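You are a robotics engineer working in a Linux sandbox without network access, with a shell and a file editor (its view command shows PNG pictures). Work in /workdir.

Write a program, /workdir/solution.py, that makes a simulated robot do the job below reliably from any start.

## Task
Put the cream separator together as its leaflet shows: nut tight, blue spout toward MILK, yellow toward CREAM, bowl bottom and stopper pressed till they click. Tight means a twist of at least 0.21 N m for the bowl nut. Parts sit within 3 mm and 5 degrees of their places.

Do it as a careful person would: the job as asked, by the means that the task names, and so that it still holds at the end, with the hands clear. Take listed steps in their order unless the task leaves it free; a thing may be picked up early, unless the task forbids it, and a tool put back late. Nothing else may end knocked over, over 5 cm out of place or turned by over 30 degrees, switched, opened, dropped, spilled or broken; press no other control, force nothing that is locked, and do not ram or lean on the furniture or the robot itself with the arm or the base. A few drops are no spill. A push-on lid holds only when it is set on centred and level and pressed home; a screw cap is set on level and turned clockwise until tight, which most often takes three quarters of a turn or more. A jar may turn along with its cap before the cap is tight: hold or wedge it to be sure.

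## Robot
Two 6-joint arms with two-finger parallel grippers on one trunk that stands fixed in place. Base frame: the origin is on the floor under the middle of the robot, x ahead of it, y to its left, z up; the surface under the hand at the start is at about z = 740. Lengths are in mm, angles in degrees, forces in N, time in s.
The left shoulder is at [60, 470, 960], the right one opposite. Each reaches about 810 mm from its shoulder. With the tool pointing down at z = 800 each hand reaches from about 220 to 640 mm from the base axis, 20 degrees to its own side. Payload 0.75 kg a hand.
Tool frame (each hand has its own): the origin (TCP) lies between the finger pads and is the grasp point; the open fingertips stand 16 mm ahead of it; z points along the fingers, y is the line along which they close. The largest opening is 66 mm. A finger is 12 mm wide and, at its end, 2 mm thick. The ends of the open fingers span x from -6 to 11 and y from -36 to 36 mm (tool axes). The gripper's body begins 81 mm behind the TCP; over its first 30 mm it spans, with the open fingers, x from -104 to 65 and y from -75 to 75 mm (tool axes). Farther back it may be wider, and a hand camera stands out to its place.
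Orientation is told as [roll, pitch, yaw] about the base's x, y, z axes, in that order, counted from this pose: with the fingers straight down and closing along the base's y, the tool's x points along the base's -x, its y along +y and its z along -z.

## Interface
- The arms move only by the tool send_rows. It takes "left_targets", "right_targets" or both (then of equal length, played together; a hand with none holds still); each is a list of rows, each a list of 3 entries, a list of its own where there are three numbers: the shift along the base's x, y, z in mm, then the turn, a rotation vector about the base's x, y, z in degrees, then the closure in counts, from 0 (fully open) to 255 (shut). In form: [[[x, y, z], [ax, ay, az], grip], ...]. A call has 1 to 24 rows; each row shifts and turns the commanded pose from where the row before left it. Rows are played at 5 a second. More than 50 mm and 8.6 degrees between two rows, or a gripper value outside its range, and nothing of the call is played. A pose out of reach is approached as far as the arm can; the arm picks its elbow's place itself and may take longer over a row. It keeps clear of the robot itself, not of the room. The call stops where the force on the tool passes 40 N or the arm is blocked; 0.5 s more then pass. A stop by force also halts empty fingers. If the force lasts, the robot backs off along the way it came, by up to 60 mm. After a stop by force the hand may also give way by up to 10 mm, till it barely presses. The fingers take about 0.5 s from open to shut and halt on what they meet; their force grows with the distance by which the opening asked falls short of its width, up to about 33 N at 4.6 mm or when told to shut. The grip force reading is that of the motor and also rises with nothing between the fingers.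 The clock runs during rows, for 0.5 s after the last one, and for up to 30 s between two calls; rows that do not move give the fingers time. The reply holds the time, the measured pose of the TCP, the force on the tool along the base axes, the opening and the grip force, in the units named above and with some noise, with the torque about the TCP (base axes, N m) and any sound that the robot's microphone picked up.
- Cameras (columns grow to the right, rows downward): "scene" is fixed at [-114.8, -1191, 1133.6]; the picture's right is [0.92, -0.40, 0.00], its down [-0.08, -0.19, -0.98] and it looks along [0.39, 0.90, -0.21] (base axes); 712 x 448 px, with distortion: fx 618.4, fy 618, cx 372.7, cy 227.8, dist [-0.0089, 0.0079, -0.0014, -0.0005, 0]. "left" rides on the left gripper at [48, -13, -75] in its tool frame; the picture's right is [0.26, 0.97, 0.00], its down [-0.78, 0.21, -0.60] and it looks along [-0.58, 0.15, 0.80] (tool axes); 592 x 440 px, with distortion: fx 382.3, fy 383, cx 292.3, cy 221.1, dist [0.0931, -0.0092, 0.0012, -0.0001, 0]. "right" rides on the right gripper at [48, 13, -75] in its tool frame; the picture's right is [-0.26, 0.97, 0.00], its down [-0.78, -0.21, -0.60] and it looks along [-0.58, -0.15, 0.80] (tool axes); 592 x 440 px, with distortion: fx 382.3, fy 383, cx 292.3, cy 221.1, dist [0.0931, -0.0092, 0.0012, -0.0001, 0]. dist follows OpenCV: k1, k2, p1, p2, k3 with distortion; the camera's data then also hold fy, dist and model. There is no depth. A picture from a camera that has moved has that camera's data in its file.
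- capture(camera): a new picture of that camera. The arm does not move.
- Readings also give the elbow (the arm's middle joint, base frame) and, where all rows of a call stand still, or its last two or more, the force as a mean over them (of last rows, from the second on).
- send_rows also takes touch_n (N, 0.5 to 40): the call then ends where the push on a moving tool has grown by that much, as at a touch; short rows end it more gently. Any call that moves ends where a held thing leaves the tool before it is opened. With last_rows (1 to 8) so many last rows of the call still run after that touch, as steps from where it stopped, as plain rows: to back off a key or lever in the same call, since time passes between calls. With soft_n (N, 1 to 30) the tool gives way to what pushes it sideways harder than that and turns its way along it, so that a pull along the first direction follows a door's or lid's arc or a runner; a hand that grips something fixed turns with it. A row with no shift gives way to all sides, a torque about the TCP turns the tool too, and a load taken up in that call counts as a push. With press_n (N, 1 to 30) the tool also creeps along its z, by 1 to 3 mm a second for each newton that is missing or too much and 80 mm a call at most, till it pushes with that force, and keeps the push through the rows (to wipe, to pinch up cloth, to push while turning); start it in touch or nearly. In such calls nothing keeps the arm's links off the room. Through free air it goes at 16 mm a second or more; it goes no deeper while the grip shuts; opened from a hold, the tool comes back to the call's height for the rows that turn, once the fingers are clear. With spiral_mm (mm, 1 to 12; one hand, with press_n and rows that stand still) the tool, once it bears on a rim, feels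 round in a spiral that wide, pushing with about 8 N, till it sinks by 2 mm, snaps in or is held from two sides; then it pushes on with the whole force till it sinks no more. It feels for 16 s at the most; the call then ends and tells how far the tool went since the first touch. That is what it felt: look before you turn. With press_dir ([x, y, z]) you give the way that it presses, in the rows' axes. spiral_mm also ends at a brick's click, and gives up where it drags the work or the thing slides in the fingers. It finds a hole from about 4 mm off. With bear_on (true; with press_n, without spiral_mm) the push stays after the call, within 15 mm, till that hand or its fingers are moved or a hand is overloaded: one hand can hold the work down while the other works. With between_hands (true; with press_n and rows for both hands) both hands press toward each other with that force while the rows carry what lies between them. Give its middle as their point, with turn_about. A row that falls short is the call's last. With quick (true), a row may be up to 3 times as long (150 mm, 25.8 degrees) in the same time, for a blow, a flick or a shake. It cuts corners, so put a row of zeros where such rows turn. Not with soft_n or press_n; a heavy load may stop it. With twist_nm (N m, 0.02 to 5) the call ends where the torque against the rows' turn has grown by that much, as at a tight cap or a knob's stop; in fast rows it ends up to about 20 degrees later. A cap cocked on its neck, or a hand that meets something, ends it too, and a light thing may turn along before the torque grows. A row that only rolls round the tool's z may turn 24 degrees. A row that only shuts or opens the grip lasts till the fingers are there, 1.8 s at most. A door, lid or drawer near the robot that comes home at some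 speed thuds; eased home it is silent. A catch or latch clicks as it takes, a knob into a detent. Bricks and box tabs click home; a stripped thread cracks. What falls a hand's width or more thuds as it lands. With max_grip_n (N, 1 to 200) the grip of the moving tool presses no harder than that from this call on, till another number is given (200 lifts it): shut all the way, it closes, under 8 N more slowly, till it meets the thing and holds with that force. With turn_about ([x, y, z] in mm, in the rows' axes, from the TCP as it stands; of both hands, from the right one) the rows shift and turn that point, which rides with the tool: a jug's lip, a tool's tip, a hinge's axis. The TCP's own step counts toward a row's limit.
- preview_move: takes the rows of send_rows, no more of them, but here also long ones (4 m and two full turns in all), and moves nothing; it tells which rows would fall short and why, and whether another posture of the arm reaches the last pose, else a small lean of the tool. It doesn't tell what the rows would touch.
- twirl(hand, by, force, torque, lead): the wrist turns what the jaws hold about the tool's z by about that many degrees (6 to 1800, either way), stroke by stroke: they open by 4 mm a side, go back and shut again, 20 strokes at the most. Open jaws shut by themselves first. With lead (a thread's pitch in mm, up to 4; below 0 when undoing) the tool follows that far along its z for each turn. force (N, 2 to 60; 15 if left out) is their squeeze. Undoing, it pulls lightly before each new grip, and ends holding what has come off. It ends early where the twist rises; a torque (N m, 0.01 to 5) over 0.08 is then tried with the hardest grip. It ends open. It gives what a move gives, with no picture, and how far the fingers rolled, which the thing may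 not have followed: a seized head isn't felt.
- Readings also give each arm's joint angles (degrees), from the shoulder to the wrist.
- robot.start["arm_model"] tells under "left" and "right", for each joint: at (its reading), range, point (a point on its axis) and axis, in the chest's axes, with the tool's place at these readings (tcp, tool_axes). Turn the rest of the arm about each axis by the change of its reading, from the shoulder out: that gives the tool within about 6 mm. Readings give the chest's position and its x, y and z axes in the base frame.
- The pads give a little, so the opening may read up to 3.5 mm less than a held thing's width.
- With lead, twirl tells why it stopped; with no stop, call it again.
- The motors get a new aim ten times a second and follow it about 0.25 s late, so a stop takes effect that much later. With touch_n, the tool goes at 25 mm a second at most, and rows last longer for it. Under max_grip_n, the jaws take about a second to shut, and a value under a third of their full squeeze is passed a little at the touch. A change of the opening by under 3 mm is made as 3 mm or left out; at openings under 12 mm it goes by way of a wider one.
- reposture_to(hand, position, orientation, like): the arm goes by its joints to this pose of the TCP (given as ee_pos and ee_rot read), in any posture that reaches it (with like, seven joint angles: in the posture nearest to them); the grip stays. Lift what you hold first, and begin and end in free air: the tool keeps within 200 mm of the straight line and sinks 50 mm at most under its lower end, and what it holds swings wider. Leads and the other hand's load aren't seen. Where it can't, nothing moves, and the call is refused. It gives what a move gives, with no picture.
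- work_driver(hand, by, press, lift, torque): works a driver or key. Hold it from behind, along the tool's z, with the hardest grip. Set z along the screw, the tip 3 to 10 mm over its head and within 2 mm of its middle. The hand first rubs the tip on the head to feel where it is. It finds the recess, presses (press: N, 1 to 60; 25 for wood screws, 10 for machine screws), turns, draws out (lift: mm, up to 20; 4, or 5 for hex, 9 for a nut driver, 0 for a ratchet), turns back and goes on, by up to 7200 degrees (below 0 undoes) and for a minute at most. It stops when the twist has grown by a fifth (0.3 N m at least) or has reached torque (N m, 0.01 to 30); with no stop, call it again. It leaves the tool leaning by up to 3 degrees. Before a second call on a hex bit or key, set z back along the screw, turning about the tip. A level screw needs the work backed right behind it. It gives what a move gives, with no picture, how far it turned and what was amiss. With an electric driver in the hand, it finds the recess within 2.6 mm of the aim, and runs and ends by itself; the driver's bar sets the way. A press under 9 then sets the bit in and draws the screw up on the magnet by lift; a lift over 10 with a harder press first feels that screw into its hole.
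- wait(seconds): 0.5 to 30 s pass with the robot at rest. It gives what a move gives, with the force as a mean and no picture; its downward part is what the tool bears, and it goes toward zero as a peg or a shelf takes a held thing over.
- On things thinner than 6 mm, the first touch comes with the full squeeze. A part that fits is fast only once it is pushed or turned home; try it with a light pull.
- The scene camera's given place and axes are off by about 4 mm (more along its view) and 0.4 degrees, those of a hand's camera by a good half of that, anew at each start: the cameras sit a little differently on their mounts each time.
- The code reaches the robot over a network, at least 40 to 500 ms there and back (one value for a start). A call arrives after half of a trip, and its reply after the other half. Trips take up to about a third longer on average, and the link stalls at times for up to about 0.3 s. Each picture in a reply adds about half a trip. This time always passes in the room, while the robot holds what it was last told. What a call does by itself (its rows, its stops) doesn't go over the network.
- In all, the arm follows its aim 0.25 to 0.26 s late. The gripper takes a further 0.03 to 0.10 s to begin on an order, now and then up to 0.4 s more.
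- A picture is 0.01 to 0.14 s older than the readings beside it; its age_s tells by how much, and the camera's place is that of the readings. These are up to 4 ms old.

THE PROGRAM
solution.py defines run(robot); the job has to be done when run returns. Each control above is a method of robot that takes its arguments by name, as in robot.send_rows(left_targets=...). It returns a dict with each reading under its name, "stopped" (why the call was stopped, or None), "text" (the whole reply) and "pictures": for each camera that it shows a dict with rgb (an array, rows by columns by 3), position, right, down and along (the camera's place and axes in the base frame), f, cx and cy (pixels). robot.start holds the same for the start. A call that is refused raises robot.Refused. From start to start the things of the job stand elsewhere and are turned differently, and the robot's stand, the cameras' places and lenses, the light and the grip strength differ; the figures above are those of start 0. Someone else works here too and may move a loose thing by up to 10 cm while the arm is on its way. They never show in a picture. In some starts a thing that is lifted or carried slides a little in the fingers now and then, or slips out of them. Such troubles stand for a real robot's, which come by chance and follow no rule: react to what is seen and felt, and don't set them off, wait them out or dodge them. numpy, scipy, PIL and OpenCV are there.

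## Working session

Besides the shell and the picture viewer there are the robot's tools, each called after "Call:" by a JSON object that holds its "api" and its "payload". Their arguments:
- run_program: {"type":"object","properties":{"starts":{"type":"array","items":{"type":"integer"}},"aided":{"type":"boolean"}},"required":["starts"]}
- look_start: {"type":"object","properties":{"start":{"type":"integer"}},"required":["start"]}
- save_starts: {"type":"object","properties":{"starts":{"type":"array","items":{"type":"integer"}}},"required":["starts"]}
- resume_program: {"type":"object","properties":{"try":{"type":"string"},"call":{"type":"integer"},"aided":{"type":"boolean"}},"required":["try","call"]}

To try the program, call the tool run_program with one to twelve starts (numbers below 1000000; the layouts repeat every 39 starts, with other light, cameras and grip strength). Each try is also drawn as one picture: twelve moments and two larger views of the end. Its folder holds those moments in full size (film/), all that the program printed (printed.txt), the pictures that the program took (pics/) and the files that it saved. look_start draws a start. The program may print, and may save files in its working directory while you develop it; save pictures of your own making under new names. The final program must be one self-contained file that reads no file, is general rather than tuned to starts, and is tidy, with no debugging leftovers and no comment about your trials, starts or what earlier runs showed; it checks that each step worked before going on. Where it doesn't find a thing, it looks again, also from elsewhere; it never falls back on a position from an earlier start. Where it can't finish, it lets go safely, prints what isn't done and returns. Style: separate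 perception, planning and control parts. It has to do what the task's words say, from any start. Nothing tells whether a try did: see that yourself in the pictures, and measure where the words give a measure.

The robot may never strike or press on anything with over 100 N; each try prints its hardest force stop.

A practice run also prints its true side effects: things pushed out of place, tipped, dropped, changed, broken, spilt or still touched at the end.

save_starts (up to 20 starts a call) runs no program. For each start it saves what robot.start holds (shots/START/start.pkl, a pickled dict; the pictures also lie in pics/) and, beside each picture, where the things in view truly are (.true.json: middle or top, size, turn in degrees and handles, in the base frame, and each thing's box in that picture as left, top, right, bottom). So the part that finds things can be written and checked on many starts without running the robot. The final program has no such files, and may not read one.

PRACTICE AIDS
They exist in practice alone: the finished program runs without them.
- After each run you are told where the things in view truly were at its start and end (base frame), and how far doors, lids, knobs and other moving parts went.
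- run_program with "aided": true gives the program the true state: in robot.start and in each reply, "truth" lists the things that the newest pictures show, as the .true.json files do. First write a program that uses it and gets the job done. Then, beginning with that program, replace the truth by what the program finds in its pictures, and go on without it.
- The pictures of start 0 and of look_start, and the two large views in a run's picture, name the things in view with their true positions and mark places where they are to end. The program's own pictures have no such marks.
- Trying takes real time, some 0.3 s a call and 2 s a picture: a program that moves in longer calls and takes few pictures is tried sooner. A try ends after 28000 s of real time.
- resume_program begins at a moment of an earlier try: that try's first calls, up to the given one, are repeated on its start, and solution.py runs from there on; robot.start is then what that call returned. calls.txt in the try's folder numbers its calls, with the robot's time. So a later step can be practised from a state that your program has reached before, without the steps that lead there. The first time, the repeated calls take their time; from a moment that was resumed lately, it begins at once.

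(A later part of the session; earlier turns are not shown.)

```bash
cd /workdir; cat src/35_* src/50_*
```

```text
# ======================================================================================
# Planning: the leaflet's steps
# ======================================================================================

@dataclass(frozen=True)
class Step:
    """A part, the kind that it fits onto, and the heights of its foot above the table.

    It begins to fit closely at entry and is home at seat. It falls the last drop, or is screwed down the last thread.
    With play, it can stand off the middle of its seat.
    """
    name: str
    kind: str
    onto: str
    seat: float
    entry: float
    drop: float = 0.0
    thread: float = 0.0
    clicks: bool = False
    play: bool = False


STEPS = (
    Step("bowl bottom", "bottom", "base", 69, 83, clicks=True),
    Step("rubber ring", "ring", "bottom", 77, 89, drop=10.5),
    Step("first steel disc", "disc", "bottom", 90, 133),
    Step("second steel disc", "disc", "bottom", 98, 133),
    Step("third steel disc", "disc", "bottom", 106, 133),
    Step("brass disc", "disc", "bottom", 114, 133),
    Step("bowl hood", "hood", "bottom", 82, 90),
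    Step("bowl nut", "nut", "bottom", 147, 161, thread=10.4),
    Step("blue spout", "blue", "base", 58, 67, drop=2, play=True),
    Step("yellow spout", "yellow", "blue", 116, 123, drop=2, play=True),
    Step("float chamber", "chamber", "yellow", 162, 169, drop=2, play=True),
    Step("float", "float", "chamber", 175, 201, drop=2, play=True),
    Step("milk can", "can", "chamber", 189, 201, drop=2, play=True),
    Step("stopper", "stopper", "can", 203, 218, drop=3, clicks=True),
)
STEP_OF = {step.kind: step for step in STEPS}


def seat_of(step, base, milk):
    """The pose of a step's part at home on the base, whose label points to MILK along the heading milk."""
    return pose(base.place + step.seat * UP, turn(2, milk + np.pi * (step.kind == "yellow")))


def goal_of(step, base, milk):
    """Where the hand has to bring a step's part."""
    top = max([base.shape.height] + [other.seat + SHAPES[other.kind].height for other in STEPS[:STEPS.index(step)]])
    short = step.drop + step.thread
    return Goal(shift(z=short) @ seat_of(step, base, milk), top + 14 - step.seat - short, 60 * DEG * bool(step.thread))


def is_down(thing, seat):
    """Whether a part rests level at the height of its seat. The slim stopper's height shows only roughly."""
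    off = thing.place - seat[:3, 3]
    return (np.hypot(*off[:2]) < 4.5 and abs(off[2]) < (7 if thing.kind == "stopper" else 2)
            and lean(thing.pose) < 3.5 * DEG)


def misfit(thing, seat):
    """How far a part stands off the middle, or its nozzle off its way, as a share of what is allowed."""
    off = difference(thing.pose, seat)
    return max(np.hypot(*off[:2]) / 3, abs(off[5]) / (5 * DEG) * bool(thing.shape.boxes))


# ======================================================================================
# Control: one arm
# ======================================================================================

class Stopped(Trouble):
    """The robot ended a move early."""


class Link:
    """The line to the robot; keeps the newest readings."""

    def __init__(self, robot):
        self.robot = robot
        self.readings = robot.start
        self.heard = []

    @property
    def clicked(self):
        return any("click" in sound or "snap" in sound for sound in self.heard)

    def call(self, control, **arguments):
        try:
            reply = getattr(self.robot, control)(**arguments)
        except self.robot.Refused as refusal:
            raise Trouble(f"the robot refused {control}: {refusal}") from refusal
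        if "time_s" in reply:
            self.readings = reply
        if reply.get("heard"):
            self.heard.append(str(reply["heard"]))
        return reply


class Arm:
    """Moves one hand to true poses.

    A joint sags under the arm's weight, and it only starts once its command leads it by its friction band. The
    arm keeps count of each joint's command, adds sag and band to it, and learns from where the joints come to rest.
    """

    SAG = np.array([0.73, 0.4, 0.2]) * DEG
    BAND = np.array([0.11, 0.2, 0.45, 0.18, 0.24, 0.12]) * DEG
    STICKING = np.array([0.1, 0.15, 0.13, 0.15, 0.15, 0.15]) * DEG
    STILL = np.array([0.025, 0.03, 0.04, 0.07, 0.06, 0.15]) * DEG
    STIFFNESS = np.array([60.0, 350, 260, 80, 75, 20])
    FULL_OPENING = 66.0

    def __init__(self, link, side):
        start = link.robot.start
        self.link, self.side = link, side
        self.model = ArmModel(start["arm_model"][side], np.array(start["chest position"]))
        self.grip = 0
        self.q = self._read_joints()
        self.bias = np.zeros(6)
        self.trust = np.zeros(6)
        self.sent = self.q + self._rest(self.q)

    def reading(self, name):
        return self.link.readings[f"{self.side}_{name}"]

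    def read_pose(self):
        rotation = Rotation.from_euler("xyz", self.reading("ee_rot"), degrees=True).as_matrix()
        return pose(self.reading("ee_pos"), rotation) @ pointing_down()

    def _read_joints(self):
        return self.model.read_joints(self.read_pose())

    @property
    def pose(self):
        return self.model.hand_pose(self.q)

    @property
    def opening(self):
        return self.reading("opening")

    @property
    def force(self):
        return np.array(self.reading("ft_force"))

    @property
    def twist(self):
        """The torque against turning clockwise about the fingers' direction."""
        return -np.array(self.reading("wrist_torque")) @ self.read_pose()[:3, 2]

    def refresh(self):
        self.q = self._read_joints()

    def _rest(self, q):
        """The command's lead that just holds the joints where they are."""
        lead = self.bias.copy()
        lead[self.model.SAGGING] -= self.SAG * self.model.loads(q)
        return lead

    def _band(self, q):
        return self.BAND + np.eye(6)[1] * 0.5 * DEG * abs(self.model.loads(q)[0])

    @property
    def slack(self):
        """The part of the command's lead that friction and contacts take up."""
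        return wrap(self.sent - self.q - self._rest(self.q))

    def _rows(self, commands):
        """Rows that take the command from where it stands through these joint angles."""
        tools = self.model.read_pose(np.vstack([self.sent, commands]))
        rows = []
        for before, after in zip(tools, tools[1:]):
            step = difference(after, before) / [1, 1, 1, DEG, DEG, DEG]
            count = int(max(np.linalg.norm(step[:3]) / 48, np.linalg.norm(step[3:]) / 8.3)) + 1
            rows += [[(step[:3] / count).tolist(), (step[3:] / count).tolist(), self.grip]] * count
        return rows

    def command(self, commands, **options):
        """Plays joint commands as they are."""
        rows = self._rows(commands)
        for first in range(0, len(rows), 24):
            reply = self.link.call("send_rows", **{self.side + "_targets": rows[first:first + 24]}, **options)
            stop = reply["stopped"] or next((str(reply[key]) for key in reply if "out of reach" in key), None)
            if stop:
                self.lose_count()
                raise Stopped(f"the {self.side} arm: {stop}")
        self.refresh()
        self.sent = commands[-1]

    def lose_count(self):
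        """After a stop, or a move that the robot made by itself, the command's place is not known."""
        self.refresh()
        self.bias, self.trust = np.zeros(6), np.zeros(6)
        self.sent = self.q + self._rest(self.q)

    def follow(self, path, free=True, **options):
        """Runs through joint angles. With free, nothing but friction is taken to hold the joints back."""
        if np.isnan(path).any():
            raise Trouble(f"the {self.side} arm can't reach there")
        self.refresh()
        slack, mark = self.slack, self.q.copy()
        way, since, commands = np.zeros(6), self.q.copy(), []
        for q in path:
            moves = np.abs(q - mark) > self.STILL
            new_way = np.where(moves, np.sign(q - mark), way)
            since = np.where(new_way != way, mark, since)
            way, mark = new_way, np.where(moves, q, mark)
            band, long = self._band(mark), np.clip(np.abs(mark - since) / (3 * DEG), 0, 1)
            pushing = way * np.clip(way * slack, band * (0.8 + 0.2 * long), band + self.STICKING * (1 - long))
            slack = np.where(moves, pushing, slack)
            commands.append(mark + self._rest(mark) + slack)
        self.command(np.array(commands), **options)
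        if free:
            sliding = way * (self.q - since) > 0.25 * DEG
            self.trust = np.where(sliding, np.minimum(self.trust + 1, 3), self.trust)
            band = self._band(self.q)
            beyond = self.slack - np.clip(self.slack, -band - self.STICKING, band + self.STICKING)
            self.bias += np.where(sliding, (self.slack - way * band) / np.maximum(self.trust, 1), beyond / 2)

    @staticmethod
    def _shares(count):
        """Shares of a way in even steps that shorten at the end."""
        steps = np.r_[np.ones(count - 1), 0.65, 0.35] if count > 1 else np.ones(1)
        return np.cumsum(steps) / steps.sum()

    def line(self, goal, step=25.0, free=True):
        """A straight move of the hand."""
        self.refresh()
        start = self.pose
        way = difference(goal, start)
        count = int(max(np.linalg.norm(way[:3]) / step, np.linalg.norm(way[3:]) / (5 * DEG))) + 1
        path = self.model.joints(np.array([nudged(start, way * s) for s in self._shares(count)]))
        self.follow(path, free)

    def settle(self, goal, point=(0, 0, 0), across=0.8, up=1.0):
        """A straight move, repeated until a point of the hand frame is within the tolerances of its goal."""
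        point = np.asarray(point, float)
        for done in range(7):
            self.line(goal)
            miss = (apply(self.pose, point) - apply(goal, point)) / (1 + 0.15 * done)
            askew = np.linalg.norm(difference(self.pose, goal)[3:])
            if (np.hypot(*miss[:2]) < across and abs(miss[2]) < up and askew < 0.8 * DEG) or np.linalg.norm(self.force) > 16:
                break

    def push(self, force, point):
        """Leans with this force on a point of the hand frame: each joint's command leads by what that takes."""
        self.refresh()
        torques = self.model.jacobian(self.q, apply(self.pose, point))[:3].T @ force / 1000
        lead = torques / self.STIFFNESS
        with suppress(Stopped):
            self.command([self.q + self._rest(self.q) + lead + np.clip(lead, -self._band(self.q), self._band(self.q))])

    def relax(self):
        self.push(np.zeros(3), np.zeros(3))

    def swing(self, postures):
        """A move through postures, straight in joint space from each to the next."""
        self.refresh()
        path, last = [], self.q
        for q in postures:
            way = difference(self.model.read_pose(q), self.model.read_pose(last))
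            count = int(max(np.linalg.norm(way[:3]) / 32, np.linalg.norm(way[3:]) / (6.5 * DEG),
                            np.abs(q - last).max() / (7 * DEG))) + 1
            path += [last + (q - last) * s for s in self._shares(count)]
            last = q
        self.follow(path)

    def set_opening(self, opening):
        """Moves the fingers; once more if the jolt of their touch has stopped them."""
        self.refresh()
        self.grip = int(np.clip(round(255 * (1 - opening / self.FULL_OPENING)), 0, 255))
        try:
            self.command([self.sent])
        except Stopped:
            self.command([self.sent])
```

```bash
cd /workdir; sed -n 1,400p src/60_*
```

```text
# ======================================================================================
# Control: moving about and looking
# ======================================================================================

class Explorer:
    """Both arms with their cameras, and what they know of the table. One arm works at a time."""

    SURVEY = {"right": ((330, -520), (570, -500), (570, -290), (330, -310), (330, -100), (570, -90)),
              "left": ((330, 260), (600, 300), (540, 170), (570, 0), (330, 50))}

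    def __init__(self, robot):
        self.link = Link(robot)
        self.arms = {side: Arm(self.link, side) for side in HANDS}
        self.cameras = {side: Camera(arm.model, robot.start["pictures"][side], arm.read_pose())
                        for side, arm in self.arms.items()}
        self.scene = Scene(list(self.cameras.values()))
        self.side = "left"
        self.load = None

    @property
    def arm(self):
        return self.arms[self.side]

    @property
    def planner(self):
        return Planner(self.cameras, self.scene.things + self.scene.fixtures)

    def travel(self, q):
        arm = self.arm
        arm.refresh()
        if np.isnan(q).any():
            raise Trouble(f"the {self.side} arm can't reach there")
        arm.swing(self.planner.route(self.side, arm.q, q, arm.opening, self.load))

    def go_to(self, hand):
        self.travel(self.arm.model.joints(hand))

    def open_up(self):
        """Opens the fingers as wide as there is room for, which clears the camera's view."""
        arm, planner = self.arm, self.planner
        for opening in np.arange(arm.FULL_OPENING, arm.opening + 3, -8):
            if planner.gaps(self.side, arm.q[None], opening)[0] > 7:
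                return arm.set_opening(opening)

    def park(self):
        shoulder = self.arm.model.shoulder
        outwards = 15 * DEG * np.sign(shoulder[1])
        self.go_to(pose(shoulder + [250, 250 * outwards, 10], pointing_down(outwards)))

    def use(self, side):
        """Takes the other arm out of the way first."""
        if side != self.side:
            self.park()
            self.side = side

    def picture(self):
        data = self.link.call("capture", camera=self.side)["pictures"][self.side]
        return Picture.read(self.cameras[self.side], data, self.arm.opening)

    def look(self):
        picture = self.picture()
        self.scene.update(picture)
        return picture

    def go_see(self, point, distance, sides=HANDS, shun=(), side_on=UP):
        """Takes a camera to where it shows the point; False if there is no such place."""
        postures = {side: self.arms[side].q for side in sides}
        view = self.planner.view(postures, point, distance, shun, side_on)
        if view is not None:
            self.use(view[0])
            self.travel(view[1])
            self.open_up()
        return view is not None

    def survey(self):
        """Looks over the table, which also calibrates cameras and arms. Returns the pictures."""
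        self.scene.fixtures = [Thing("leaflet", shift(600, y, TABLE), None) for y in (-430, 0, 430)]
        pictures = []
        for side, spots in self.SURVEY.items():
            own = [self.picture() for spot in spots if self.go_see(np.r_[spot, TABLE], 310, [side])]
            self.cameras[side].find_mount(own)
            pictures += own
        self.scene.survey(pictures)
        return pictures

    def search(self, kinds, views):
        """Looks from place after place until no thing of these kinds is missing. Returns the pictures."""
        pictures = []
        for done in range(views):
            if not set(kinds) & set(self.scene.missing()):
                break
            spot = self.scene.likeliest_spot()
            note("search", missing=self.scene.missing(), spot=spot)
            if self.go_see(spot, (270, 220)[done % 2], shun=[picture.eye[:3, 3] for picture in pictures]):
                pictures.append(self.look())
                note("searched", missing=self.scene.missing(), draw=(pictures[-1], [(t.shape, t.pose) for t in self.scene.things if t.shown_in(pictures[-1])]))
            self.scene.rule_out(spot)
        return pictures

    def find_nozzle(self, thing):
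        """Looks at a thing until it is plain which way it points."""
        eyes = []
        while thing.turn_unknown and len(eyes) < 4 and self.go_see(thing.place + 30 * UP, 280, shun=eyes):
            eyes.append(self.look().eye[:3, 3])
            note("nozzle", votes=thing.votes.max())


# ======================================================================================
# Control: taking, lowering and letting go
# ======================================================================================

class Handler(Explorer):
    """Handles parts. The load is the held part's kind and its pose in the hand frame."""

    PUSHES = (8, 14, 19, 23, 27, 31, 35, 39)

    def __init__(self, robot):
        super().__init__(robot)
        self.grip = None
        self.clear_height = 0.0

    @property
    def load_pose(self):
        return self.arm.pose @ self.load[1]

    @property
    def foot(self):
        return self.load[1][:3, 3]

    @property
    def height(self):
        return self.load_pose[2, 3] - TABLE

    def hand_for(self, at):
        return at @ inverse(self.load[1])

    def _set_load(self, load):
        self.load, self.scene.in_hand = load, load and load[0]

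    def _feels_load(self):
        return -4 < self.arm.opening - self.grip.width < 2.5 and self.arm.opening > 0.25 * self.grip.width

    def grasp(self, thing, carry):
        self.use(carry.side)
        arm, self.grip = self.arm, carry.grip
        self.go_to(thing.pose @ carry.pick @ shift(z=-APPROACH))
        self.open_up()
        thing = self._sight_before_grip(thing)
        arm.set_opening(carry.grip.wide)
        arm.line(thing.pose @ carry.pick @ shift(z=-24))
        thing = self._sight_before_grip(thing, sure=True)
        goal = thing.pose @ carry.pick
        for back in (12, 5):
            arm.line(goal @ shift(z=-back))
        arm.settle(goal, across=1.3)
        note("at grip", miss=difference(arm.pose, goal))
        self.scene.remove(thing)
        self._set_load((thing.kind, inverse(arm.pose) @ thing.pose))
        under = [other.place[2] + other.shape.height - 11 for other in self.scene.things
                 if other.placed and np.linalg.norm((other.place - thing.place)[:2]) < 60]
        self.clear_height = max([thing.place[2], *under]) + 25 - TABLE
        arm.set_opening(0)
        note("closed", miss=difference(arm.pose, goal), opening=arm.opening, width=carry.grip.width, f=arm.force)
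        if not self._feels_load():
            raise Trouble(f"the fingers closed to {arm.opening:.1f} mm")
        self._set_load((thing.kind, inverse(carry.place) if thing.kind == "stopper" else inverse(arm.pose) @ thing.pose))

    def take(self, thing, carry):
        self.grasp(thing, carry)
        self.lift_clear()
        self.inspect()

    def _sight_before_grip(self, thing, sure=False):
        planned, picture = thing.pose, self.look()
        note("before grip", there=thing in self.scene.things, fresh=thing.shown_in(picture), s=thing.sightings and thing.sightings[-1].support, share=thing.sightings and thing.sightings[-1].share, off=difference(thing.pose, planned), votes=thing.votes.max(), draw=(picture, [(thing.shape, thing.pose)]))
        if thing.shown_in(picture):
            thing = self.scene.renew(thing)
        elif not sure or thing not in self.scene.things:
            self.scene.remove(thing)
            self.scene.suspect(thing.place)
            raise Trouble("the part isn't where it was")
        if np.linalg.norm(difference(thing.pose, planned)[3:]) > 10 * DEG:
            raise Trouble("the part points another way than it seemed to")
        return thing

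    def inspect(self):
        """Finds how the load lies in the hand, and refines the scene with the same picture. False if it isn't seen."""
        picture, (kind, in_hand) = self.picture(), self.load
        if not self._feels_load():
            raise Trouble("the part has left the fingers")
        seen = find_held(picture, Thing(kind, self.arm.model.hand_pose(picture.q) @ in_hand, None))
        if seen:
            self._set_load((kind, seen.in_hand))
            self.scene.update(picture, [Thing(kind, seen.pose, None)])
        return bool(seen)

    def sink(self, at, near=0.7):
        """Lowers the load until it is near a pose, or something bears it. Returns how far above that it stays."""
        tries = 0
        while tries < 2 and (above := self.load_pose[2, 3] - at[2, 3]) > near:
            self.arm.line(self.hand_for(shift(z=max(above - 8, 0) - 1) @ at), step=4, free=False)
            note("in", miss=difference(self.load_pose, at), f=self.arm.force)
            tries = tries + 1 if above - (self.load_pose[2, 3] - at[2, 3]) < 1 else 0
        return self.load_pose[2, 3] - at[2, 3]

    def lift_clear(self):
        """Draws the load up, off what it stood on."""
        hand, at, way = self.arm.pose, self.load_pose, self.clear_height - self.height
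        for z in np.linspace(0, way, int(way // 27) + 2)[1:] if way > 3 else ():
            self.arm.line(lifted(hand, at, z), step=9, free=False)

    def let_go(self):
        arm = self.arm
        arm.relax()
        arm.set_opening(self.grip.narrow)
        self._set_load(None)
        self.back_off()

    def back_off(self):
        arm = self.arm
        hand = arm.pose
        for back in (8, 20, 45):
            arm.line(hand @ shift(z=-back))
        self.open_up()

    def set_down(self, spot, place):
        """Sets the load on the table, with the hand about at the pose place on it."""
        kind, hand = self.load[0], spot.pose @ place

        def aim():
            return spot.pose if SHAPES[kind].boxes else aimed(pose(spot.pose[:3, 3], hand @ self.load[1]), spot.pose[:3, 2])

        self.go_to(self.hand_for(shift(z=spot.above) @ aim()))
        self.clear_height = self.height
        self.inspect()
        self.arm.line(self.hand_for(shift(z=14) @ aim()))
        self.arm.line(self.hand_for(shift(z=5) @ aim()))
        if self.sink(aim()) > 7:
            raise Trouble("something lies where the part was to be set down")
        thing = Thing.on_table(kind, self.load_pose)
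        thing.pose = aimed(self.load_pose, thing.pose[:3, 2])
        self.let_go()
        self.scene.things.append(thing)
        if not thing.shown_in(self.look()):
            self.scene.remove(thing)
            self.scene.suspect(thing.place)

    def press(self, point, lowest):
        """Pushes a point of the hand frame down harder and harder until it clicks, but not below lowest."""
        arm = self.arm
        for force in self.PUSHES:
            if self.link.clicked or arm.force[2] > 33 or apply(arm.pose, point)[2] < lowest:
                break
            arm.push(-force * UP, point)
            note("push", F=force, z=apply(arm.pose, point)[2] - TABLE, f=arm.force)
        arm.relax()


# ======================================================================================
# Control: the assembly
# ======================================================================================

class Assembler(Handler):
    """Works through the leaflet's steps."""

    PITCH = 1.8
    TIGHT = 0.21
    AMPLE = 1.5 * TIGHT

    def __init__(self, robot):
        super().__init__(robot)
        self.base = self.milk = self.area = None
        self.topmost = None
        self.attempt = 0

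    # ---------------------------------------------------------------- finding out

    def prepare(self):
        pictures = self.survey()
        pictures += self.search(["base"], 8)
        for base in self.scene.all_of("base"):
            pictures += [self.picture() for side in HANDS[::-1] if self.go_see(base.place, 290, [side])]
            self.scene.survey(pictures)
        if not self.scene.all_of("base"):
            raise Trouble("the separator's base isn't to be seen")
        self.base = self.scene.all_of("base")[0]
        self.base.placed = True
        self.scene.fixtures = [find_leaflet(self.base, pictures)]
        pictures += self.search(KINDS, 14)
        self.scene.fixtures += [Thing("rest", pose(np.r_[ring.place[:2], TABLE]), None)
                                for ring in self.scene.all_of("ring")]
        self.area = self.scene.outline()
        for around in np.array([180, 140, 220, 90, 270, 0]) * DEG:
            self.milk = milk_heading(self.base, pictures)
            if self.milk is not None:
                return
            if self.go_see(self.base.place + 25 * UP, 210, side_on=unit(np.array([np.cos(around), np.sin(around), 0.9]))):
                pictures.append(self.look())
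        raise Trouble("the label on the base can't be read")

    def candidates(self, step):
        """The loose things that would do for a step."""
        loose = self.scene.loose(step.kind)
        if step.kind != "disc" or not loose:
            return loose
        if "disc" in self.scene.missing():
            brass = [disc for disc in loose if disc.paleness < 0.35]
        else:
            brass = [min(loose, key=lambda disc: disc.paleness)]
        return [disc for disc in loose if (disc in brass) == ("brass" in step.name)]

    def on_stack(self, kind):
        return [thing for thing in self.scene.all_of(kind) if thing.placed][-1]

    def seat(self, step, give=0.0):
        """The pose of a step's part at home on the part that it fits onto, and by give nearer the base's axis."""
        off = (self.on_stack(step.onto).place - self.base.place)[:2]
        return shift(*unit(off) * max(np.linalg.norm(off) - give, 0)) @ seat_of(step, self.base, self.milk)

    # ---------------------------------------------------------------- fetching

    def fetch(self, step):
        """Takes a step's part so that it can go to its seat, if need be by way of a spot on the table."""
        goal = goal_of(step, self.base, self.milk)
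        for hop in range(4):
            self.search([step.kind], 14)
            for thing in self.candidates(step):
                self.find_nozzle(thing)
            planner, things = self.planner, self.candidates(step)
            if not things:
                raise Trouble("the part isn't to be seen")
            carry, thing = min(((planner.carry(thing, goal), thing) for thing in things),
                               key=lambda option: option[0].cost if option[0] else np.inf)
            direct = carry.cost if carry else np.inf
            relay = direct > 3.5 + 2 * hop and planner.relay(thing, goal, self.area, planner)
            note("plan", direct=direct, relay=relay and relay[0], side=carry and carry.side, tilt=carry and np.arccos(-carry.place[2, 2]) / DEG)
            if relay and relay[0] + 2 < direct:
                self.move(thing, *relay[1:])
            elif carry:
                self.take(thing, carry)
                return goal, carry
            else:
                break
        raise Trouble("no arm can bring the part to its place")

    def move(self, thing, spot, carry):
        note("move", kind=thing.kind, start=thing.place, to=spot.pose[:3, 3], side=carry.side, cost=carry.cost)
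        self.take(thing, carry)
        self.set_down(spot, carry.place)

    def planner_before(self, step):
        """A planner for the table as it will be when a step is due."""
        earlier = STEPS[len([thing for thing in self.scene.things if thing.placed]) - 1:STEPS.index(step)]
        stacked = [Thing(other.kind, seat_of(other, self.base, self.milk), None) for other in earlier]
        for thing in stacked:
            thing.placed = True
        used = {other.kind for other in earlier} - {step.kind}
        return self.planner.changed([thing for kind in used for thing in self.scene.loose(kind)], stacked)

    def make_room(self, step):
        """Moves away later parts that would be hard to get at once this step's part is on."""
        following = STEPS[STEPS.index(step) + 1:]
        self.search([later.kind for later in following], 6)
        for later in following:
            for thing in self.candidates(later) if later.kind != step.kind else ():
                if np.linalg.norm(thing.place - self.base.place) > 230:
                    continue
                due = self.planner_before(later)
                if due.pick_cost(thing) < 4:
                    continue
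                now, then = self.planner.pick_cost(thing), self.planner_before(following[0]).pick_cost(thing)
                note("room", kind=thing.kind, now=now, then=then)
                if now < 3 or now + 0.3 < then:
                    relay = self.planner.relay(thing, goal_of(later, self.base, self.milk), self.area, due)
                    if relay:
                        self.move(thing, *relay[1:])

    # ---------------------------------------------------------------- fitting

    def insert(self, step, goal, carry):
        """Brings the load over its seat and lowers it onto that, feeling round if it catches on a rim."""
        arm, hand = self.arm, goal.pose @ carry.place
        end = step.seat + step.drop + step.thread

        def aim(height, off=(0, 0)):
            seat = self.seat(step, give=0.5 if height > step.entry else 1.2)
            turned = seat if SHAPES[step.kind].boxes else aimed(hand @ self.load[1], UP)
            return pose(np.r_[seat[:2, 3] + off, TABLE + height], turned)

        top = end + goal.above
        self.go_to(self.hand_for(aim(top)))
        self.clear_height = top
        if not self.inspect():
            raise Trouble("the part doesn't show in the hand")
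        for z in sorted({top - 7, *np.arange(step.entry + 8, top - 15, 22)}, reverse=True):
            arm.line(self.hand_for(aim(z)), step=12)
            note("down", z=z, miss=difference(self.load_pose, aim(z)), f=arm.force)
        offs = np.vstack([np.zeros((4, 3)), circle_points(1, 0, 4), circle_points(2, 0, 6)])[:, :2]
```

```bash
cd /workdir; sed -n 401,750p src/60_*
```

```text
        for done, off in enumerate(offs):
            self.inspect()
            arm.settle(self.hand_for(aim(step.entry + 2.5, off)), self.foot)
            note("entry", miss=difference(self.load_pose, aim(step.entry + 2.5)), f=arm.force)
            if step.kind == "ring":
                return arm.settle(self.hand_for(aim(end)), self.foot)
            arm.line(self.hand_for(aim(step.entry - 4.5, off)), step=4, free=False)
            note("in", miss=difference(self.load_pose, aim(step.entry - 4)), f=arm.force)
            if self.height < step.entry - 1.7:
                above = self.sink(aim(end), 2 if step.drop else 0.7)
                aside = np.linalg.norm((self.load_pose - aim(end))[:2, 3])
                if above < min((step.entry - end) / 2, 4) and (not step.thread or aside < 1.5 + 0.1 * done):
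                    return
            arm.line(self.hand_for(aim(step.entry + 7)), step=6, free=False)
        raise Trouble("the part doesn't go down to its seat")

    def find_seated(self, step, picture):
        """A step's part as the picture shows it on or near its seat, or None."""
        thing = Thing(step.kind, self.seat(step), None)
        if step.kind == "stopper" and unit(picture.eye[:3, 3] - thing.place)[2] > np.cos(8 * DEG):
            return None
        others = [other for other in self.scene.things if other.placed and other is not self.topmost]
        found = find_near(picture, thing, others, 3 if step.play else 1.5, 7 + step.thread)
        note("seated", off=found and difference(found.pose, thing.pose), draw=(picture, [(thing.shape, found.pose)] if found else []))
        return found

    def sight_seated(self, step):
        """Looks for a step's part on the stack, from where the hand is and then from better places."""
        seat, shape, found = self.seat(step), SHAPES[step.kind], []
        top = apply(seat, np.array([50 * bool(shape.boxes), 0, shape.height]))
        eyes = [top + 190 * UP]
        for attempt in range(3):
            if attempt and not self.go_see(top, 190, shun=eyes):
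                break
            picture = self.picture()
            eyes.append(picture.eye[:3, 3])
            thing = self.find_seated(step, picture)
            self.scene.update(picture)
            found += [thing] if thing else []
            if thing and (is_down(thing, seat) or len(found) > 1):
                return thing
        return found[0] if found else None

    # ---------------------------------------------------------------- the nut

    def turn_nut(self, nut, sweep, **options):
        """Turns the hand about the nut's axis, clockwise, and follows the thread."""
        arm = self.arm
        angles = np.linspace(0, sweep, int(abs(sweep) / (8 * DEG)) + 2)[1:]
        poses = about(nut.pose, -angles) @ arm.pose
        poses[:, 2, 3] -= self.PITCH * np.maximum(angles, 0) / (2 * np.pi)
        arm.follow(arm.model.joints(poses), free=sweep < 0, **options)

    def nip_up(self, nut, idle):
        """Turns by small steps, which bound the twist. Returns the twist that the nut has borne twice.

        The fingers slide over the knurls, so the twist that they pass on rises and falls.
        """
        twists = [0.0]
        while len(twists) < 2 or (len(twists) < 16 and sorted(twists)[-2] < self.AMPLE):
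            self.turn_nut(nut, 4 * DEG)
            twists.append(self.arm.twist - idle)
        note("nip", twists=np.array(twists), idle=idle)
        return sorted(twists)[-2]

    def tighten(self, step):
        """Screws the nut down stroke by stroke, and nips it up."""
        nut, seat = self.find_seated(step, self.picture()) or self.sight_seated(step), self.seat(step)
        if nut is None:
            raise Trouble("the nut doesn't show on its thread")

        def raise_to(z):
            nut.pose = shift(z=np.clip(z - seat[2, 3], 0, step.thread)) @ seat

        raise_to(nut.place[2])
        side, hand, sweep = self.planner.stroke(nut)
        note("stroke", side=side, sweep=sweep / DEG, tilt=np.arccos(-hand[2, 2]) / DEG)
        self.use(side)
        arm, self.grip = self.arm, GRIPS["nut"]
        self.go_to(nut.pose @ hand @ shift(z=-45))
        arm.set_opening(self.grip.narrow)
        arm.line(nut.pose @ hand @ shift(z=-15))
        snug, idle, nips = False, [0.06], []
        for _ in range(int(9 * 2 * np.pi / sweep) + 6):
            arm.settle(nut.pose @ hand, across=1.2, up=1.2)
            seen = self.find_seated(step, self.picture())
            if seen is not None:
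                raise_to((seen.place[2] + nut.place[2]) / 2)
            arm.set_opening(0)
            if not self._feels_load():
                raise Trouble(f"the fingers closed to {arm.opening:.1f} mm")
            start = heading(arm.pose[:3, 1])
            if snug:
                nips.append(self.nip_up(nut, np.percentile(idle, 40)))
                if nips[-1] >= self.AMPLE or sum(nip > 1.15 * self.TIGHT for nip in nips) >= 3:
                    return self.let_go()
                snug = nips[-1] > 0.5 * self.TIGHT
            else:
                try:
                    self.turn_nut(nut, sweep, twist_nm=0.18)
                    idle.append(arm.twist)
                    snug = nut.place[2] < seat[2, 3] + 0.3
                except Stopped:
                    snug = True
                note("turned", twist=arm.twist, snug=snug, f=arm.force, z=nut.place[2] - TABLE)
            turned = wrap(start - heading(arm.pose[:3, 1]) - sweep / 2) + sweep / 2
            raise_to(nut.place[2] - self.PITCH * turned / (2 * np.pi))
            arm.relax()
            arm.set_opening(self.grip.narrow)
            self.turn_nut(nut, -turned)
        raise Trouble("the nut doesn't get tight")

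    # ---------------------------------------------------------------- the job

    def reach_down(self, side, hand):
        """Brings the shut fingers down to just above a pose."""
        self.use(side)
        self.arm.set_opening(0)
        self.go_to(shift(z=35) @ hand)
        self.arm.line(shift(z=12) @ hand)
        self.arm.settle(shift(z=4) @ hand)

    def withdraw(self, hand):
        for z in (10, 35):
            self.arm.line(shift(z=z) @ hand, free=z > 10)
        self.open_up()

    def press_home(self, thing):
        """Presses on the top of a part on the stack with the shut fingers."""
        top = apply(thing.pose, thing.shape.height * UP)
        side, hand = self.planner.poke(top, [self.topmost])
        self.reach_down(side, hand)
        self.arm.line(shift(z=-2) @ hand, step=4, free=False)
        note("poked", z=self.arm.pose[2, 3] - TABLE, miss=difference(self.arm.pose, hand), f=self.arm.force)
        self.press(apply(inverse(hand), top), top[2] - 8)
        self.withdraw(hand)

    def nudge_ring(self, ring, seat):
        """Pushes the low side of a ring that hangs on the boss inwards, so that its high side slips off that."""
        low = heading(ring.pose[:3, 2])
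        inwards = -np.array([np.cos(low), np.sin(low), 0])
        foot = max(ring.place[2] - ring.shape.radius * np.sin(lean(ring.pose)), seat[2, 3])
        way = 11 + max((seat[:3, 3] - ring.place) @ inwards, 0)
        beside = np.r_[seat[:2, 3], foot + 1.5] - (ring.shape.radius - 0.5 + way) * inwards
        side, hand = self.planner.poke(beside, [self.base, self.on_stack("bottom"), self.topmost], low + np.array([90, -90]) * DEG)
        self.reach_down(side, hand)
        self.arm.settle(hand)
        for inside in (way - 5, way, 0):
            self.arm.line(pose(inside * inwards) @ hand, step=4, free=False)
            note("nudge", miss=difference(self.arm.pose, pose(inside * inwards) @ hand), low=low / DEG, f=self.arm.force)
        self.withdraw(hand)

    def put_on(self, step):
        self.make_room(step)
        self.insert(step, *self.fetch(step))
        if step.clicks and step.onto == "base":
            self.press(self.foot, TABLE + step.seat - 3)
        if step.thread:
            self.arm.push(-4 * UP, self.foot)
            self.turn_nut(Thing(step.kind, aimed(self.load_pose, UP), None), 60 * DEG)
        self.let_go()
        self.stack(step)

    def stack(self, step):
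        """Enters a step's part in the scene as standing in its seat."""
        self.topmost = Thing(step.kind, self.seat(step), spread(1, 1, 0.5))
        self.topmost.placed = True
        self.scene.things.append(self.topmost)

    def finish(self, step):
        """Tightens or presses home a part that is on the stack, and checks by sight that it sits in its place."""
        if step.thread:
            self.tighten(step)
        seat, thing = self.seat(step), self.sight_seated(step)
        if thing and step.clicks and not self.link.clicked:
            self.press_home(thing)
            if not self.link.clicked:
                raise Trouble("the part doesn't click")
            thing = self.sight_seated(step)
        for _ in range(4):
            if thing and step.kind == "ring" and not is_down(thing, seat):
                self.nudge_ring(thing, seat)
                thing = self.sight_seated(step)
        if not thing or not is_down(thing, seat):
            raise Trouble("the part doesn't show in its seat")
        if step.play:
            note("misfit", share=misfit(thing, seat_of(step, self.base, self.milk)), off=difference(thing.pose, seat_of(step, self.base, self.milk)))
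            if not self.sits_well(step, thing):
                raise Trouble("the part stands askew in its seat")
            self.topmost.pose = pose(np.r_[thing.place[:2], seat[2, 3]], aimed(thing.pose, UP))

    def sits_well(self, step, thing):
        """At first, leaves a good margin for what comes on top."""
        allowed = min(0.75 + 0.05 * self.attempt, 0.9) if step.play else np.inf
        return is_down(thing, self.seat(step)) and misfit(thing, seat_of(step, self.base, self.milk)) < allowed

    def free_hand(self):
        """Sets down what the hand holds, or else opens it, and takes it away from things."""
        arm = self.arm
        arm.relax()
        if self.load and self._feels_load():
            self.lift_clear()
            self.inspect()
            spot = self.planner.refuge(self.side, Thing(self.load[0], self.load_pose, None), self.load[1], self.grip, self.area)
            return self.set_down(*spot)
        self.drop_load()

    def drop_load(self):
        arm = self.arm
        if self.load:
            self.scene.suspect(self.load_pose[:3, 3])
        self._set_load(None)
        if arm.opening < arm.FULL_OPENING - 2:
            arm.set_opening(max(arm.opening, self.grip.narrow))
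            self.back_off()

    def recover(self, step):
        """After a trouble: frees the hand and finds out whether the step's part has stayed on the stack."""
        try:
            self.free_hand()
        except Trouble as trouble:
            print(f"{step.name}: {trouble}")
            self.drop_load()
        if self.topmost is None and step.kind in self.scene.missing():
            self.stack(step)
        if self.topmost is not None:
            thing = self.sight_seated(step)
            if not (thing and (self.sits_well(step, thing) or step.clicks or step.thread or step.kind == "ring")):
                self.scene.things.remove(self.topmost)
                self.topmost = None
                if thing:
                    self.scene.add_loose(thing)
                else:
                    self.scene.suspect(self.base.place)

    def do(self, step):
        self.topmost = None
        self.link.heard.clear()
        for self.attempt in range(10):
            try:
                if self.attempt:
                    self.recover(step)
                if self.topmost is None:
                    self.put_on(step)
                return self.finish(step)
            except Trouble as trouble:
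                print(f"{step.name}: {trouble}")
                note("TROUBLE", why=str(trouble))
        raise Trouble(f"gave up on the {step.name}")

    # ---------------------------------------------------------------- the last check

    def sight_stack(self):
        """Looks at the stack from each nozzle's side. The hidden float is taken to have moved with its chamber."""
        pictures = []
        for outwards in turn(2, self.milk + np.array([0, np.pi]))[:, :3, 0]:
            if self.go_see(self.base.place + 60 * outwards + 150 * UP, 280, side_on=unit(outwards + UP)):
                pictures.append(self.look())
        before = self.on_stack("chamber").place
        for kind in ("blue", "yellow", "chamber", "can"):
            thing = self.on_stack(kind)
            at = find_in_stack(pictures, thing, [other for other in self.scene.things if other is not thing])
            if at is None:
                raise Trouble(f"the {STEP_OF[kind].name} doesn't show in its seat")
            thing.pose = at
        self.on_stack("float").pose = pose(self.on_stack("chamber").place - before) @ self.on_stack("float").pose
        self.on_stack("stopper").pose = self.seat(STEP_OF["stopper"])
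        note("checked", draw=(pictures[0], [(t.shape, t.pose) for t in self.scene.things if t.kind in ("blue", "yellow", "can")]))
        note("checked2", draw=(pictures[-1], [(t.shape, t.pose) for t in self.scene.things if t.kind in ("blue", "yellow", "can")]))

    def turn_spout(self, spout, angle):
        side, hands = self.planner.swivel(spout, angle)
        note("swivel", side=side, angle=angle / DEG, tilt=np.arccos(-hands[0][2, 2]) / DEG, hand=hands[0][:3, 2])
        self.reach_down(side, hands[0])
        self.arm.follow(self.arm.model.joints(hands), free=False)
        note("swivelled", miss=difference(self.arm.pose, hands[-1]), f=self.arm.force)
        clear = about(spout.pose, -np.sign(angle) * 7 * DEG) @ hands[-1]
        self.arm.line(clear, step=5, free=False)
        self.withdraw(clear)

    def centre_stack(self):
        """Slides the can towards the axis, and a little beyond. The parts under it follow within their play."""
        step, chamber, can = STEP_OF["can"], self.on_stack("chamber"), self.on_stack("can")
        way = (self.base.place - (chamber.place + self.on_stack("float").place) / 2)[:2]
        carry = self.planner.carry(can, Goal(can.pose, 0))
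        if carry is None:
            raise Trouble("no arm can take hold of the can")
        self.scene.things.remove(can)
        self.scene.add_loose(Thing("can", can.pose, None))
        try:
            self.grasp(self.scene.loose("can")[0], carry)
            self.inspect()
            for beyond in (1.2, 0):
                place = np.r_[chamber.place[:2] + way + beyond * unit(way), TABLE + step.seat + step.drop]
                self.arm.settle(self.hand_for(pose(place, aimed(self.load_pose, UP))), self.foot, across=0.6, up=2)
                note("centred", at=self.load_pose[:3, 3] - self.base.place, aim=place - self.base.place, f=self.arm.force)
        finally:
            self.let_go()
            self.scene.things = [thing for thing in self.scene.things if thing.kind != "can"] + [can]

    def trim(self):
        """Checks the parts with play once more, since pressing may have shifted or turned them, and sets them right."""
        for done in range(8):
            try:
                self.sight_stack()
                misses = {step: difference(self.on_stack(step.kind).pose, seat_of(step, self.base, self.milk)) for step in STEPS if step.play}
                note("misses", **{step.kind: miss[[0, 1, 5]] / [1, 1, DEG] for step, miss in misses.items()})
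                shifted = max(np.hypot(*miss[:2]) for miss in misses.values()) / 3
                spout = max((STEP_OF["blue"], STEP_OF["yellow"]), key=lambda step: abs(misses[step][5]))
                turned = abs(misses[spout][5]) / (5 * DEG)
                if max(shifted, turned) < min(0.78 + 0.03 * done, 0.9):
                    return
                if turned > shifted:
                    self.turn_spout(self.on_stack(spout.kind), -misses[spout][5])
                else:
                    self.centre_stack()
            except Trouble as trouble:
                print(f"last check: {trouble}")
                note("TROUBLE", why=str(trouble))
                self.drop_load()
        raise Trouble("the parts don't all stand true in their seats")

    def stand_back(self):
        """Lets go of everything and takes both hands away."""
        for action in (self.free_hand, self.drop_load, self.park):
            try:
                action()
            except Trouble as trouble:
                print(f"while standing back: {trouble}")


def run(robot):
    assembler = Assembler(robot)
    left = [step.name for step in STEPS] + ["last check"]
    try:
        assembler.prepare()
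        for step in STEPS:
            assembler.do(step)
            left.pop(0)
        assembler.trim()
        left.pop(0)
    except Exception as trouble:
        print(trouble)
        note("FAULT", why=traceback.format_exc())
    assembler.stand_back()
    print("Not done: " + ", ".join(left) if left else "The separator is put together.")
```

```bash
cd /workdir; cat dev/lib.py dev/ns.py dev/harness.py dev/e13.py dev/full.py; ls runs/037_start196 | head -30; ls runs/037_start196/film
```

```text
import sys,glob,pickle,json,time
sys.path.insert(0,'/workdir/dev')
from sheet import sheet
from prof import NAMES, objects
for f in sorted(glob.glob('/workdir/src/*.py')):
    exec(compile(open(f).read(),f,'exec'))
np.set_printoptions(precision=2,suppress=True,linewidth=220)
def truth(s):
    T={}
    for f in glob.glob(f'/workdir/shots/{s%39}/pics/*.true.json'):
        for t in json.load(open(f))['things']: T[(t['name'],tuple(t['centre']))]=t
    return list(T.values())
def read_pose(st,h):
    return pose(st[h+'_ee_pos'],Rotation.from_euler('xyz',st[h+'_ee_rot'],degrees=True).as_matrix())@pointing_down()
def load(path):
    L=pickle.load(open(path,'rb')); st=L['start']; cams={}
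    for h in HANDS:
        cams[h]=Camera(ArmModel(st['arm_model'][h],np.array(st['chest position'])),st['pictures'][h],read_pose(st,h))
    P=[Picture.read(cams[e['cam']],e['pic'],e['state'][e['cam']+'_opening']) for e in L['log'] if 'pic' in e]
    return L,cams,P
def draw(p,items,s=1,mask=False):
    im=p.rgb.astype(np.uint8)
    if mask: im=im.copy(); im[p.usable==0,2]=120
    im=cv2.resize(im,None,fx=s,fy=s,interpolation=cv2.INTER_CUBIC)
    for it in items:
        shape,at=it[:2]; col=it[2] if len(it)>2 else (0,255,255)
        X,_,_=p.contour(shape,at,4,())
        for u,v in (p.pixels(apply(at,X))+.5)*s-.5: cv2.circle(im,(int(round(u)),int(round(v))),1 if s>2 else 0,col,-1)
    return im[::-1,::-1]
exec(compile(open('/workdir/dev/harness.py').read(),'harness','exec'))
def note(what,draw=None,**k): os.environ.get("NOTE") and print(what,k)
def calls(run):
    f=open(sorted(glob.glob(f'/workdir/runs/{run}*'))[0]+'/calls.pkl','rb'); out=[]
    while True:
        try: out.append(pickle.load(f))
        except EOFError: return out
def pics(run,w,a=0,b=10**9):
    return {n:Picture.read(w.cameras[x['camera']],k['pic'],k['state'][x['camera']+'_opening']) for n,c,x,k in calls(run) if c=='capture' and a<=n<=b}
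def ck(run,name): return restore(sorted(glob.glob(f'/workdir/runs/{run}*'))[0]+f'/ck_{name}.pkl')
import sys,glob,cv2,os
from sheet import sheet
d=sorted(glob.glob(f'/workdir/runs/{sys.argv[1]}*'))[0]; fs=[]
for a in sys.argv[2:]: fs+=sorted(glob.glob(f'{d}/n{int(a):04d}*.jpg')) if a.isdigit() else sorted(glob.glob(f'{d}/n*{a}*.jpg'))
n=len(fs); sheet([cv2.imread(f)[:,:,::-1] for f in fs],min(n,3 if n<10 else 4),'/workdir/pics/ns.png',[os.path.basename(f)[1:-4] for f in fs],1 if n<7 else .8 if n<10 else .65)


import pickle, time, os, traceback
np.set_printoptions(precision=2,suppress=True,linewidth=220)
class DEV: n=0; calls=0; link=None; log=[]; t0=time.time(); quiet=False
def dev_draw(p,items,s=1):
    im=cv2.resize(p.rgb.astype(np.uint8),None,fx=s,fy=s,interpolation=cv2.INTER_CUBIC)
    for shape,at in items:
        X,_,_=p.contour(shape,at,4,())
        for u,v in (p.pixels(apply(at,X))+.5)*s-.5: cv2.circle(im,(int(round(u)),int(round(v))),0,(0,255,255),-1)
    return im[::-1,::-1]
def note(what,draw=None,**k):
    out=[]
    for a,v in k.items():
        if isinstance(v,np.ndarray) and v.shape==(6,) and not a.startswith('q'): v=v/[1,1,1,DEG,DEG,DEG]
        if isinstance(v,np.ndarray) and a.startswith('q'): v=v/DEG
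        out.append(f'{a}={v:.2f}' if isinstance(v,(float,np.floating)) else f'{a}={v}')
    if draw:
        cv2.imwrite(f'n{DEV.calls:04d}_{what.replace(" ","_")}.jpg',dev_draw(*draw)[:,:,::-1])
    line=f'[{DEV.calls}] {what} '+' '.join(out)
    open('notes.txt','a').write(line+'\n')
_call=Link.call
def _logged(self,control,**a):
    r=_call(self,control,**a); DEV.calls+=1
    keep={k:v for k,v in r.items() if k not in('pictures','truth')}
    if control=='capture': keep['pic']=r['pictures'][a['camera']]; keep['state']={k:v for k,v in self.readings.items() if k not in('pictures','truth')}
    pickle.dump((DEV.calls,control,a,keep),open('calls.pkl','ab'))
    odd={k:v for k,v in r.items() if not k.startswith(('left_','right_','chest','right joints','left joints','stops so far','stopped in')) and k not in('text','time_s','pictures','truth') and v}
    if odd: note('reply',**{k.replace(' ','_'):v for k,v in odd.items()})
    return r
Link.call=_logged
class _P(pickle.Pickler):
    def persistent_id(s,o):
        if isinstance(o,type) and globals().get(o.__name__) is o: return ('g',o.__name__)
        if isinstance(o,Shape):
            for k,v in SHAPES.items():
                if v is o: return ('s',k)
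        if isinstance(o,Link): return ('l',)
        if isinstance(o,Picture): return ('p',o.camera.model.shoulder[1]>0,o.rgb.astype(np.uint8),o.q,o.opening)
class _U(pickle.Unpickler):
    def persistent_load(s,i):
        if i[0]=='p':
            p=Picture(None,*i[2:]); s.pics.append((p,'left' if i[1] else 'right')); return p
        return globals()[i[1]] if i[0]=='g' else SHAPES[i[1]] if i[0]=='s' else s.link
def save(w,name):
    _P(open(f'ck_{name}.pkl','wb')).dump((w,DEV.calls)); note('checkpoint '+name,call=DEV.calls,t=time.time()-DEV.t0)
def restore(path,robot=None):
    u=_U(open(path,'rb')); u.link=robot and Link(robot); u.pics=[]
    w,DEV.calls=u.load()
    for p,h in u.pics: p.camera=w.cameras[h]
    return w

_do=Assembler.do
def _do2(self,step):
    save(self,f'step{STEPS.index(step)}'); note('==== '+step.name); _do(self,step)
Assembler.do=_do2
def go_on(robot,run,k):
    import glob
    w=restore(sorted(glob.glob(f'/workdir/runs/{run}*'))[0]+f'/ck_step{k}.pkl',robot)
    try:
        for step in STEPS[k:]: w.do(step)
    except Trouble as t: print(t)
    w.stand_back()


def run(robot): go_on(robot,'019',8)

calls.pkl
calls.txt
ck_step0.pkl
ck_step1.pkl
ck_step2.pkl
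ck_step3.pkl
ck_step4.pkl
ck_step5.pkl
ck_step6.pkl
ck_step7.pkl
ck_step8.pkl
ck_step9.pkl
film
film.png
n0031_before_grip.jpg
n0034_before_grip.jpg
n0040_held.jpg
n0042_held.jpg
n0054_before_grip.jpg
n0057_before_grip.jpg
n0064_held.jpg
n0066_held.jpg
n0068_held.jpg
n0086_seated.jpg
n0089_before_grip.jpg
n0092_before_grip.jpg
n0099_held.jpg
n0101_held.jpg
n0106_held.jpg
n0122_seated.jpg
00_0s.png
01_68s.png
02_138s.png
03_219s.png
04_306s.png
05_427s.png
06_590s.png
07_806s.png
08_1043s.png
09_1286s.png
10_1502s.png
11_1718s.png
```

```bash
cd /workdir; for r in 196 199 201; do echo == $r; cat runs/037_start$r/printed.txt | head -20; grep -n "left the tool\|heard" runs/037_start$r/notes.txt | cut -c1-200; done; ls runs/037_start196/n06[6-9]* runs/037_start196/n07* | head -30;  ls runs/037_start199/n07[5-9]* | head -20; ls runs/037_start201/n00[7-9]* runs/037_start201/n01*| head -20
```

```text
== 196
bowl hood: the left arm: stopped in row 7 (left hand): the held thing left the tool; the commanded pose is now the measured one
bowl hood: the left arm: stopped in row 6 (left hand): the held thing left the tool; the commanded pose is now the measured one
blue spout: the right arm: stopped in row 3 (right hand): the held thing left the tool; the commanded pose is now the measured one
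blue spout: the part stands askew in its seat
yellow spout: the right arm: stopped in row 3 (right hand): the held thing left the tool; the commanded pose is now the measured one
yellow spout: the part isn't to be seen
yellow spout: the part isn't to be seen
yellow spout: the part isn't to be seen
yellow spout: the part isn't to be seen
yellow spout: the part isn't to be seen
yellow spout: the part isn't to be seen
yellow spout: the part isn't to be seen
yellow spout: the part isn't to be seen
yellow spout: the part isn't to be seen
gave up on the yellow spout
Not done: yellow spout, float chamber, float, milk can, stopper, last check
31:[78] reply heard=snap
153:[271] reply stopped=stopped in row 7 (left hand): the held thing left the tool; the commanded pose is now the measured one
154:[271] TROUBLE why=the left arm: stopped in row 7 (left hand): the held thing left the tool; the commanded pose is now the measured one
180:[306] reply stopped=stopped in row 6 (left hand): the held thing left the tool; the commanded pose is now the measured one heard=thud
181:[306] TROUBLE why=the left arm: stopped in row 6 (left hand): the held thing left the tool; the commanded pose is now the measured one
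320:[558] reply stopped=stopped in row 3 (right hand): the held thing left the tool; the commanded pose is now the measured one
321:[558] TROUBLE why=the right arm: stopped in row 3 (right hand): the held thing left the tool; the commanded pose is now the measured one
393:[667] reply stopped=stopped in row 3 (right hand): the held thing left the tool; the commanded pose is now the measured one
394:[667] TROUBLE why=the right arm: stopped in row 3 (right hand): the held thing left the tool; the commanded pose is now the measured one
== 199
brass disc: the left arm: stopped in row 6 (left hand): the held thing left the tool; the commanded pose is now the measured one
brass disc: the right arm: stopped in row 6 (right hand): the held thing left the tool; the commanded pose is now the measured one
bowl nut: the part doesn't go down to its seat
blue spout: the right arm: stopped in row 16 (right hand): the held thing left the tool; the commanded pose is now the measured one
blue spout: the part isn't to be seen
blue spout: the part isn't to be seen
blue spout: the part isn't to be seen
blue spout: the part isn't to be seen
blue spout: the part isn't to be seen
blue spout: the part isn't to be seen
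blue spout: the part isn't to be seen
blue spout: the part isn't to be seen
blue spout: the part isn't to be seen
gave up on the blue spout
Not done: blue spout, yellow spout, float chamber, float, milk can, stopper, last check
22:[56] reply heard=snap
159:[318] reply stopped=stopped in row 6 (left hand): the held thing left the tool; the commanded pose is now the measured one
160:[318] TROUBLE why=the left arm: stopped in row 6 (left hand): the held thing left the tool; the commanded pose is now the measured one
193:[379] reply stopped=stopped in row 6 (right hand): the held thing left the tool; the commanded pose is now the measured one heard=thud
194:[379] TROUBLE why=the right arm: stopped in row 6 (right hand): the held thing left the tool; the commanded pose is now the measured one
394:[755] reply stopped=stopped in row 16 (right hand): the held thing left the tool; the commanded pose is now the measured one
395:[755] TROUBLE why=the right arm: stopped in row 16 (right hand): the held thing left the tool; the commanded pose is now the measured one
== 201
rubber ring: the right arm: stopped in row 14 (right hand): the held thing left the tool; the commanded pose is now the measured one
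rubber ring: the part isn't to be seen
rubber ring: the part isn't to be seen
rubber ring: the part isn't to be seen
rubber ring: the part isn't to be seen
rubber ring: the part isn't to be seen
rubber ring: the part isn't to be seen
rubber ring: the part isn't to be seen
rubber ring: the part isn't to be seen
rubber ring: the part isn't to be seen
gave up on the rubber ring
Not done: rubber ring, first steel disc, second steel disc, third steel disc, brass disc, bowl hood, bowl nut, blue spout, yellow spout, float chamber, float, milk can, stopper, last check
21:[54] reply heard=snap
34:[76] reply stopped=stopped in row 14 (right hand): the held thing left the tool; the commanded pose is now the measured one heard=thud
35:[76] TROUBLE why=the right arm: stopped in row 14 (right hand): the held thing left the tool; the commanded pose is now the measured one
runs/037_start196/n0662_held.jpg
runs/037_start196/n0664_held.jpg
runs/037_start196/n0674_seated.jpg
runs/037_start196/n0676_seated.jpg
runs/037_start196/n0678_seated.jpg
runs/037_start196/n0680_searched.jpg
runs/037_start196/n0682_searched.jpg
runs/037_start196/n0684_searched.jpg
runs/037_start196/n0686_searched.jpg
runs/037_start196/n0689_searched.jpg
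runs/037_start196/n0692_searched.jpg
runs/037_start196/n0694_searched.jpg
runs/037_start196/n0697_searched.jpg
runs/037_start196/n0699_searched.jpg
runs/037_start196/n0701_searched.jpg
runs/037_start196/n0704_searched.jpg
runs/037_start196/n0706_searched.jpg
runs/037_start196/n0709_searched.jpg
runs/037_start196/n0712_searched.jpg
runs/037_start196/n0714_seated.jpg
runs/037_start196/n0716_seated.jpg
runs/037_start196/n0718_seated.jpg
runs/037_start196/n0720_searched.jpg
runs/037_start196/n0722_searched.jpg
runs/037_start196/n0724_searched.jpg
runs/037_start196/n0726_searched.jpg
runs/037_start196/n0728_searched.jpg
runs/037_start196/n0732_searched.jpg
runs/037_start196/n0735_searched.jpg
runs/037_start196/n0737_searched.jpg
runs/037_start199/n0754_held.jpg
runs/037_start199/n0762_gone.jpg
runs/037_start199/n0762_seated.jpg
runs/037_start199/n0764_seated.jpg
runs/037_start199/n0766_seated.jpg
runs/037_start199/n0768_searched.jpg
runs/037_start199/n0770_searched.jpg
runs/037_start199/n0772_searched.jpg
runs/037_start199/n0774_searched.jpg
runs/037_start199/n0776_searched.jpg
runs/037_start199/n0778_searched.jpg
runs/037_start199/n0780_searched.jpg
runs/037_start199/n0782_searched.jpg
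runs/037_start199/n0784_searched.jpg
runs/037_start199/n0786_searched.jpg
runs/037_start199/n0788_searched.jpg
runs/037_start199/n0790_searched.jpg
runs/037_start199/n0792_searched.jpg
runs/037_start199/n0794_searched.jpg
runs/037_start199/n0796_seated.jpg
runs/037_start201/n0075_held.jpg
runs/037_start201/n0083_seated.jpg
runs/037_start201/n0085_seated.jpg
runs/037_start201/n0087_seated.jpg
runs/037_start201/n0089_searched.jpg
runs/037_start201/n0091_searched.jpg
runs/037_start201/n0093_searched.jpg
runs/037_start201/n0095_searched.jpg
runs/037_start201/n0097_searched.jpg
runs/037_start201/n0099_searched.jpg
runs/037_start201/n0102_searched.jpg
runs/037_start201/n0105_searched.jpg
runs/037_start201/n0107_searched.jpg
runs/037_start201/n0109_searched.jpg
runs/037_start201/n0111_searched.jpg
runs/037_start201/n0114_searched.jpg
runs/037_start201/n0116_searched.jpg
runs/037_start201/n0119_searched.jpg
runs/037_start201/n0121_seated.jpg
runs/037_start201/n0123_seated.jpg
```

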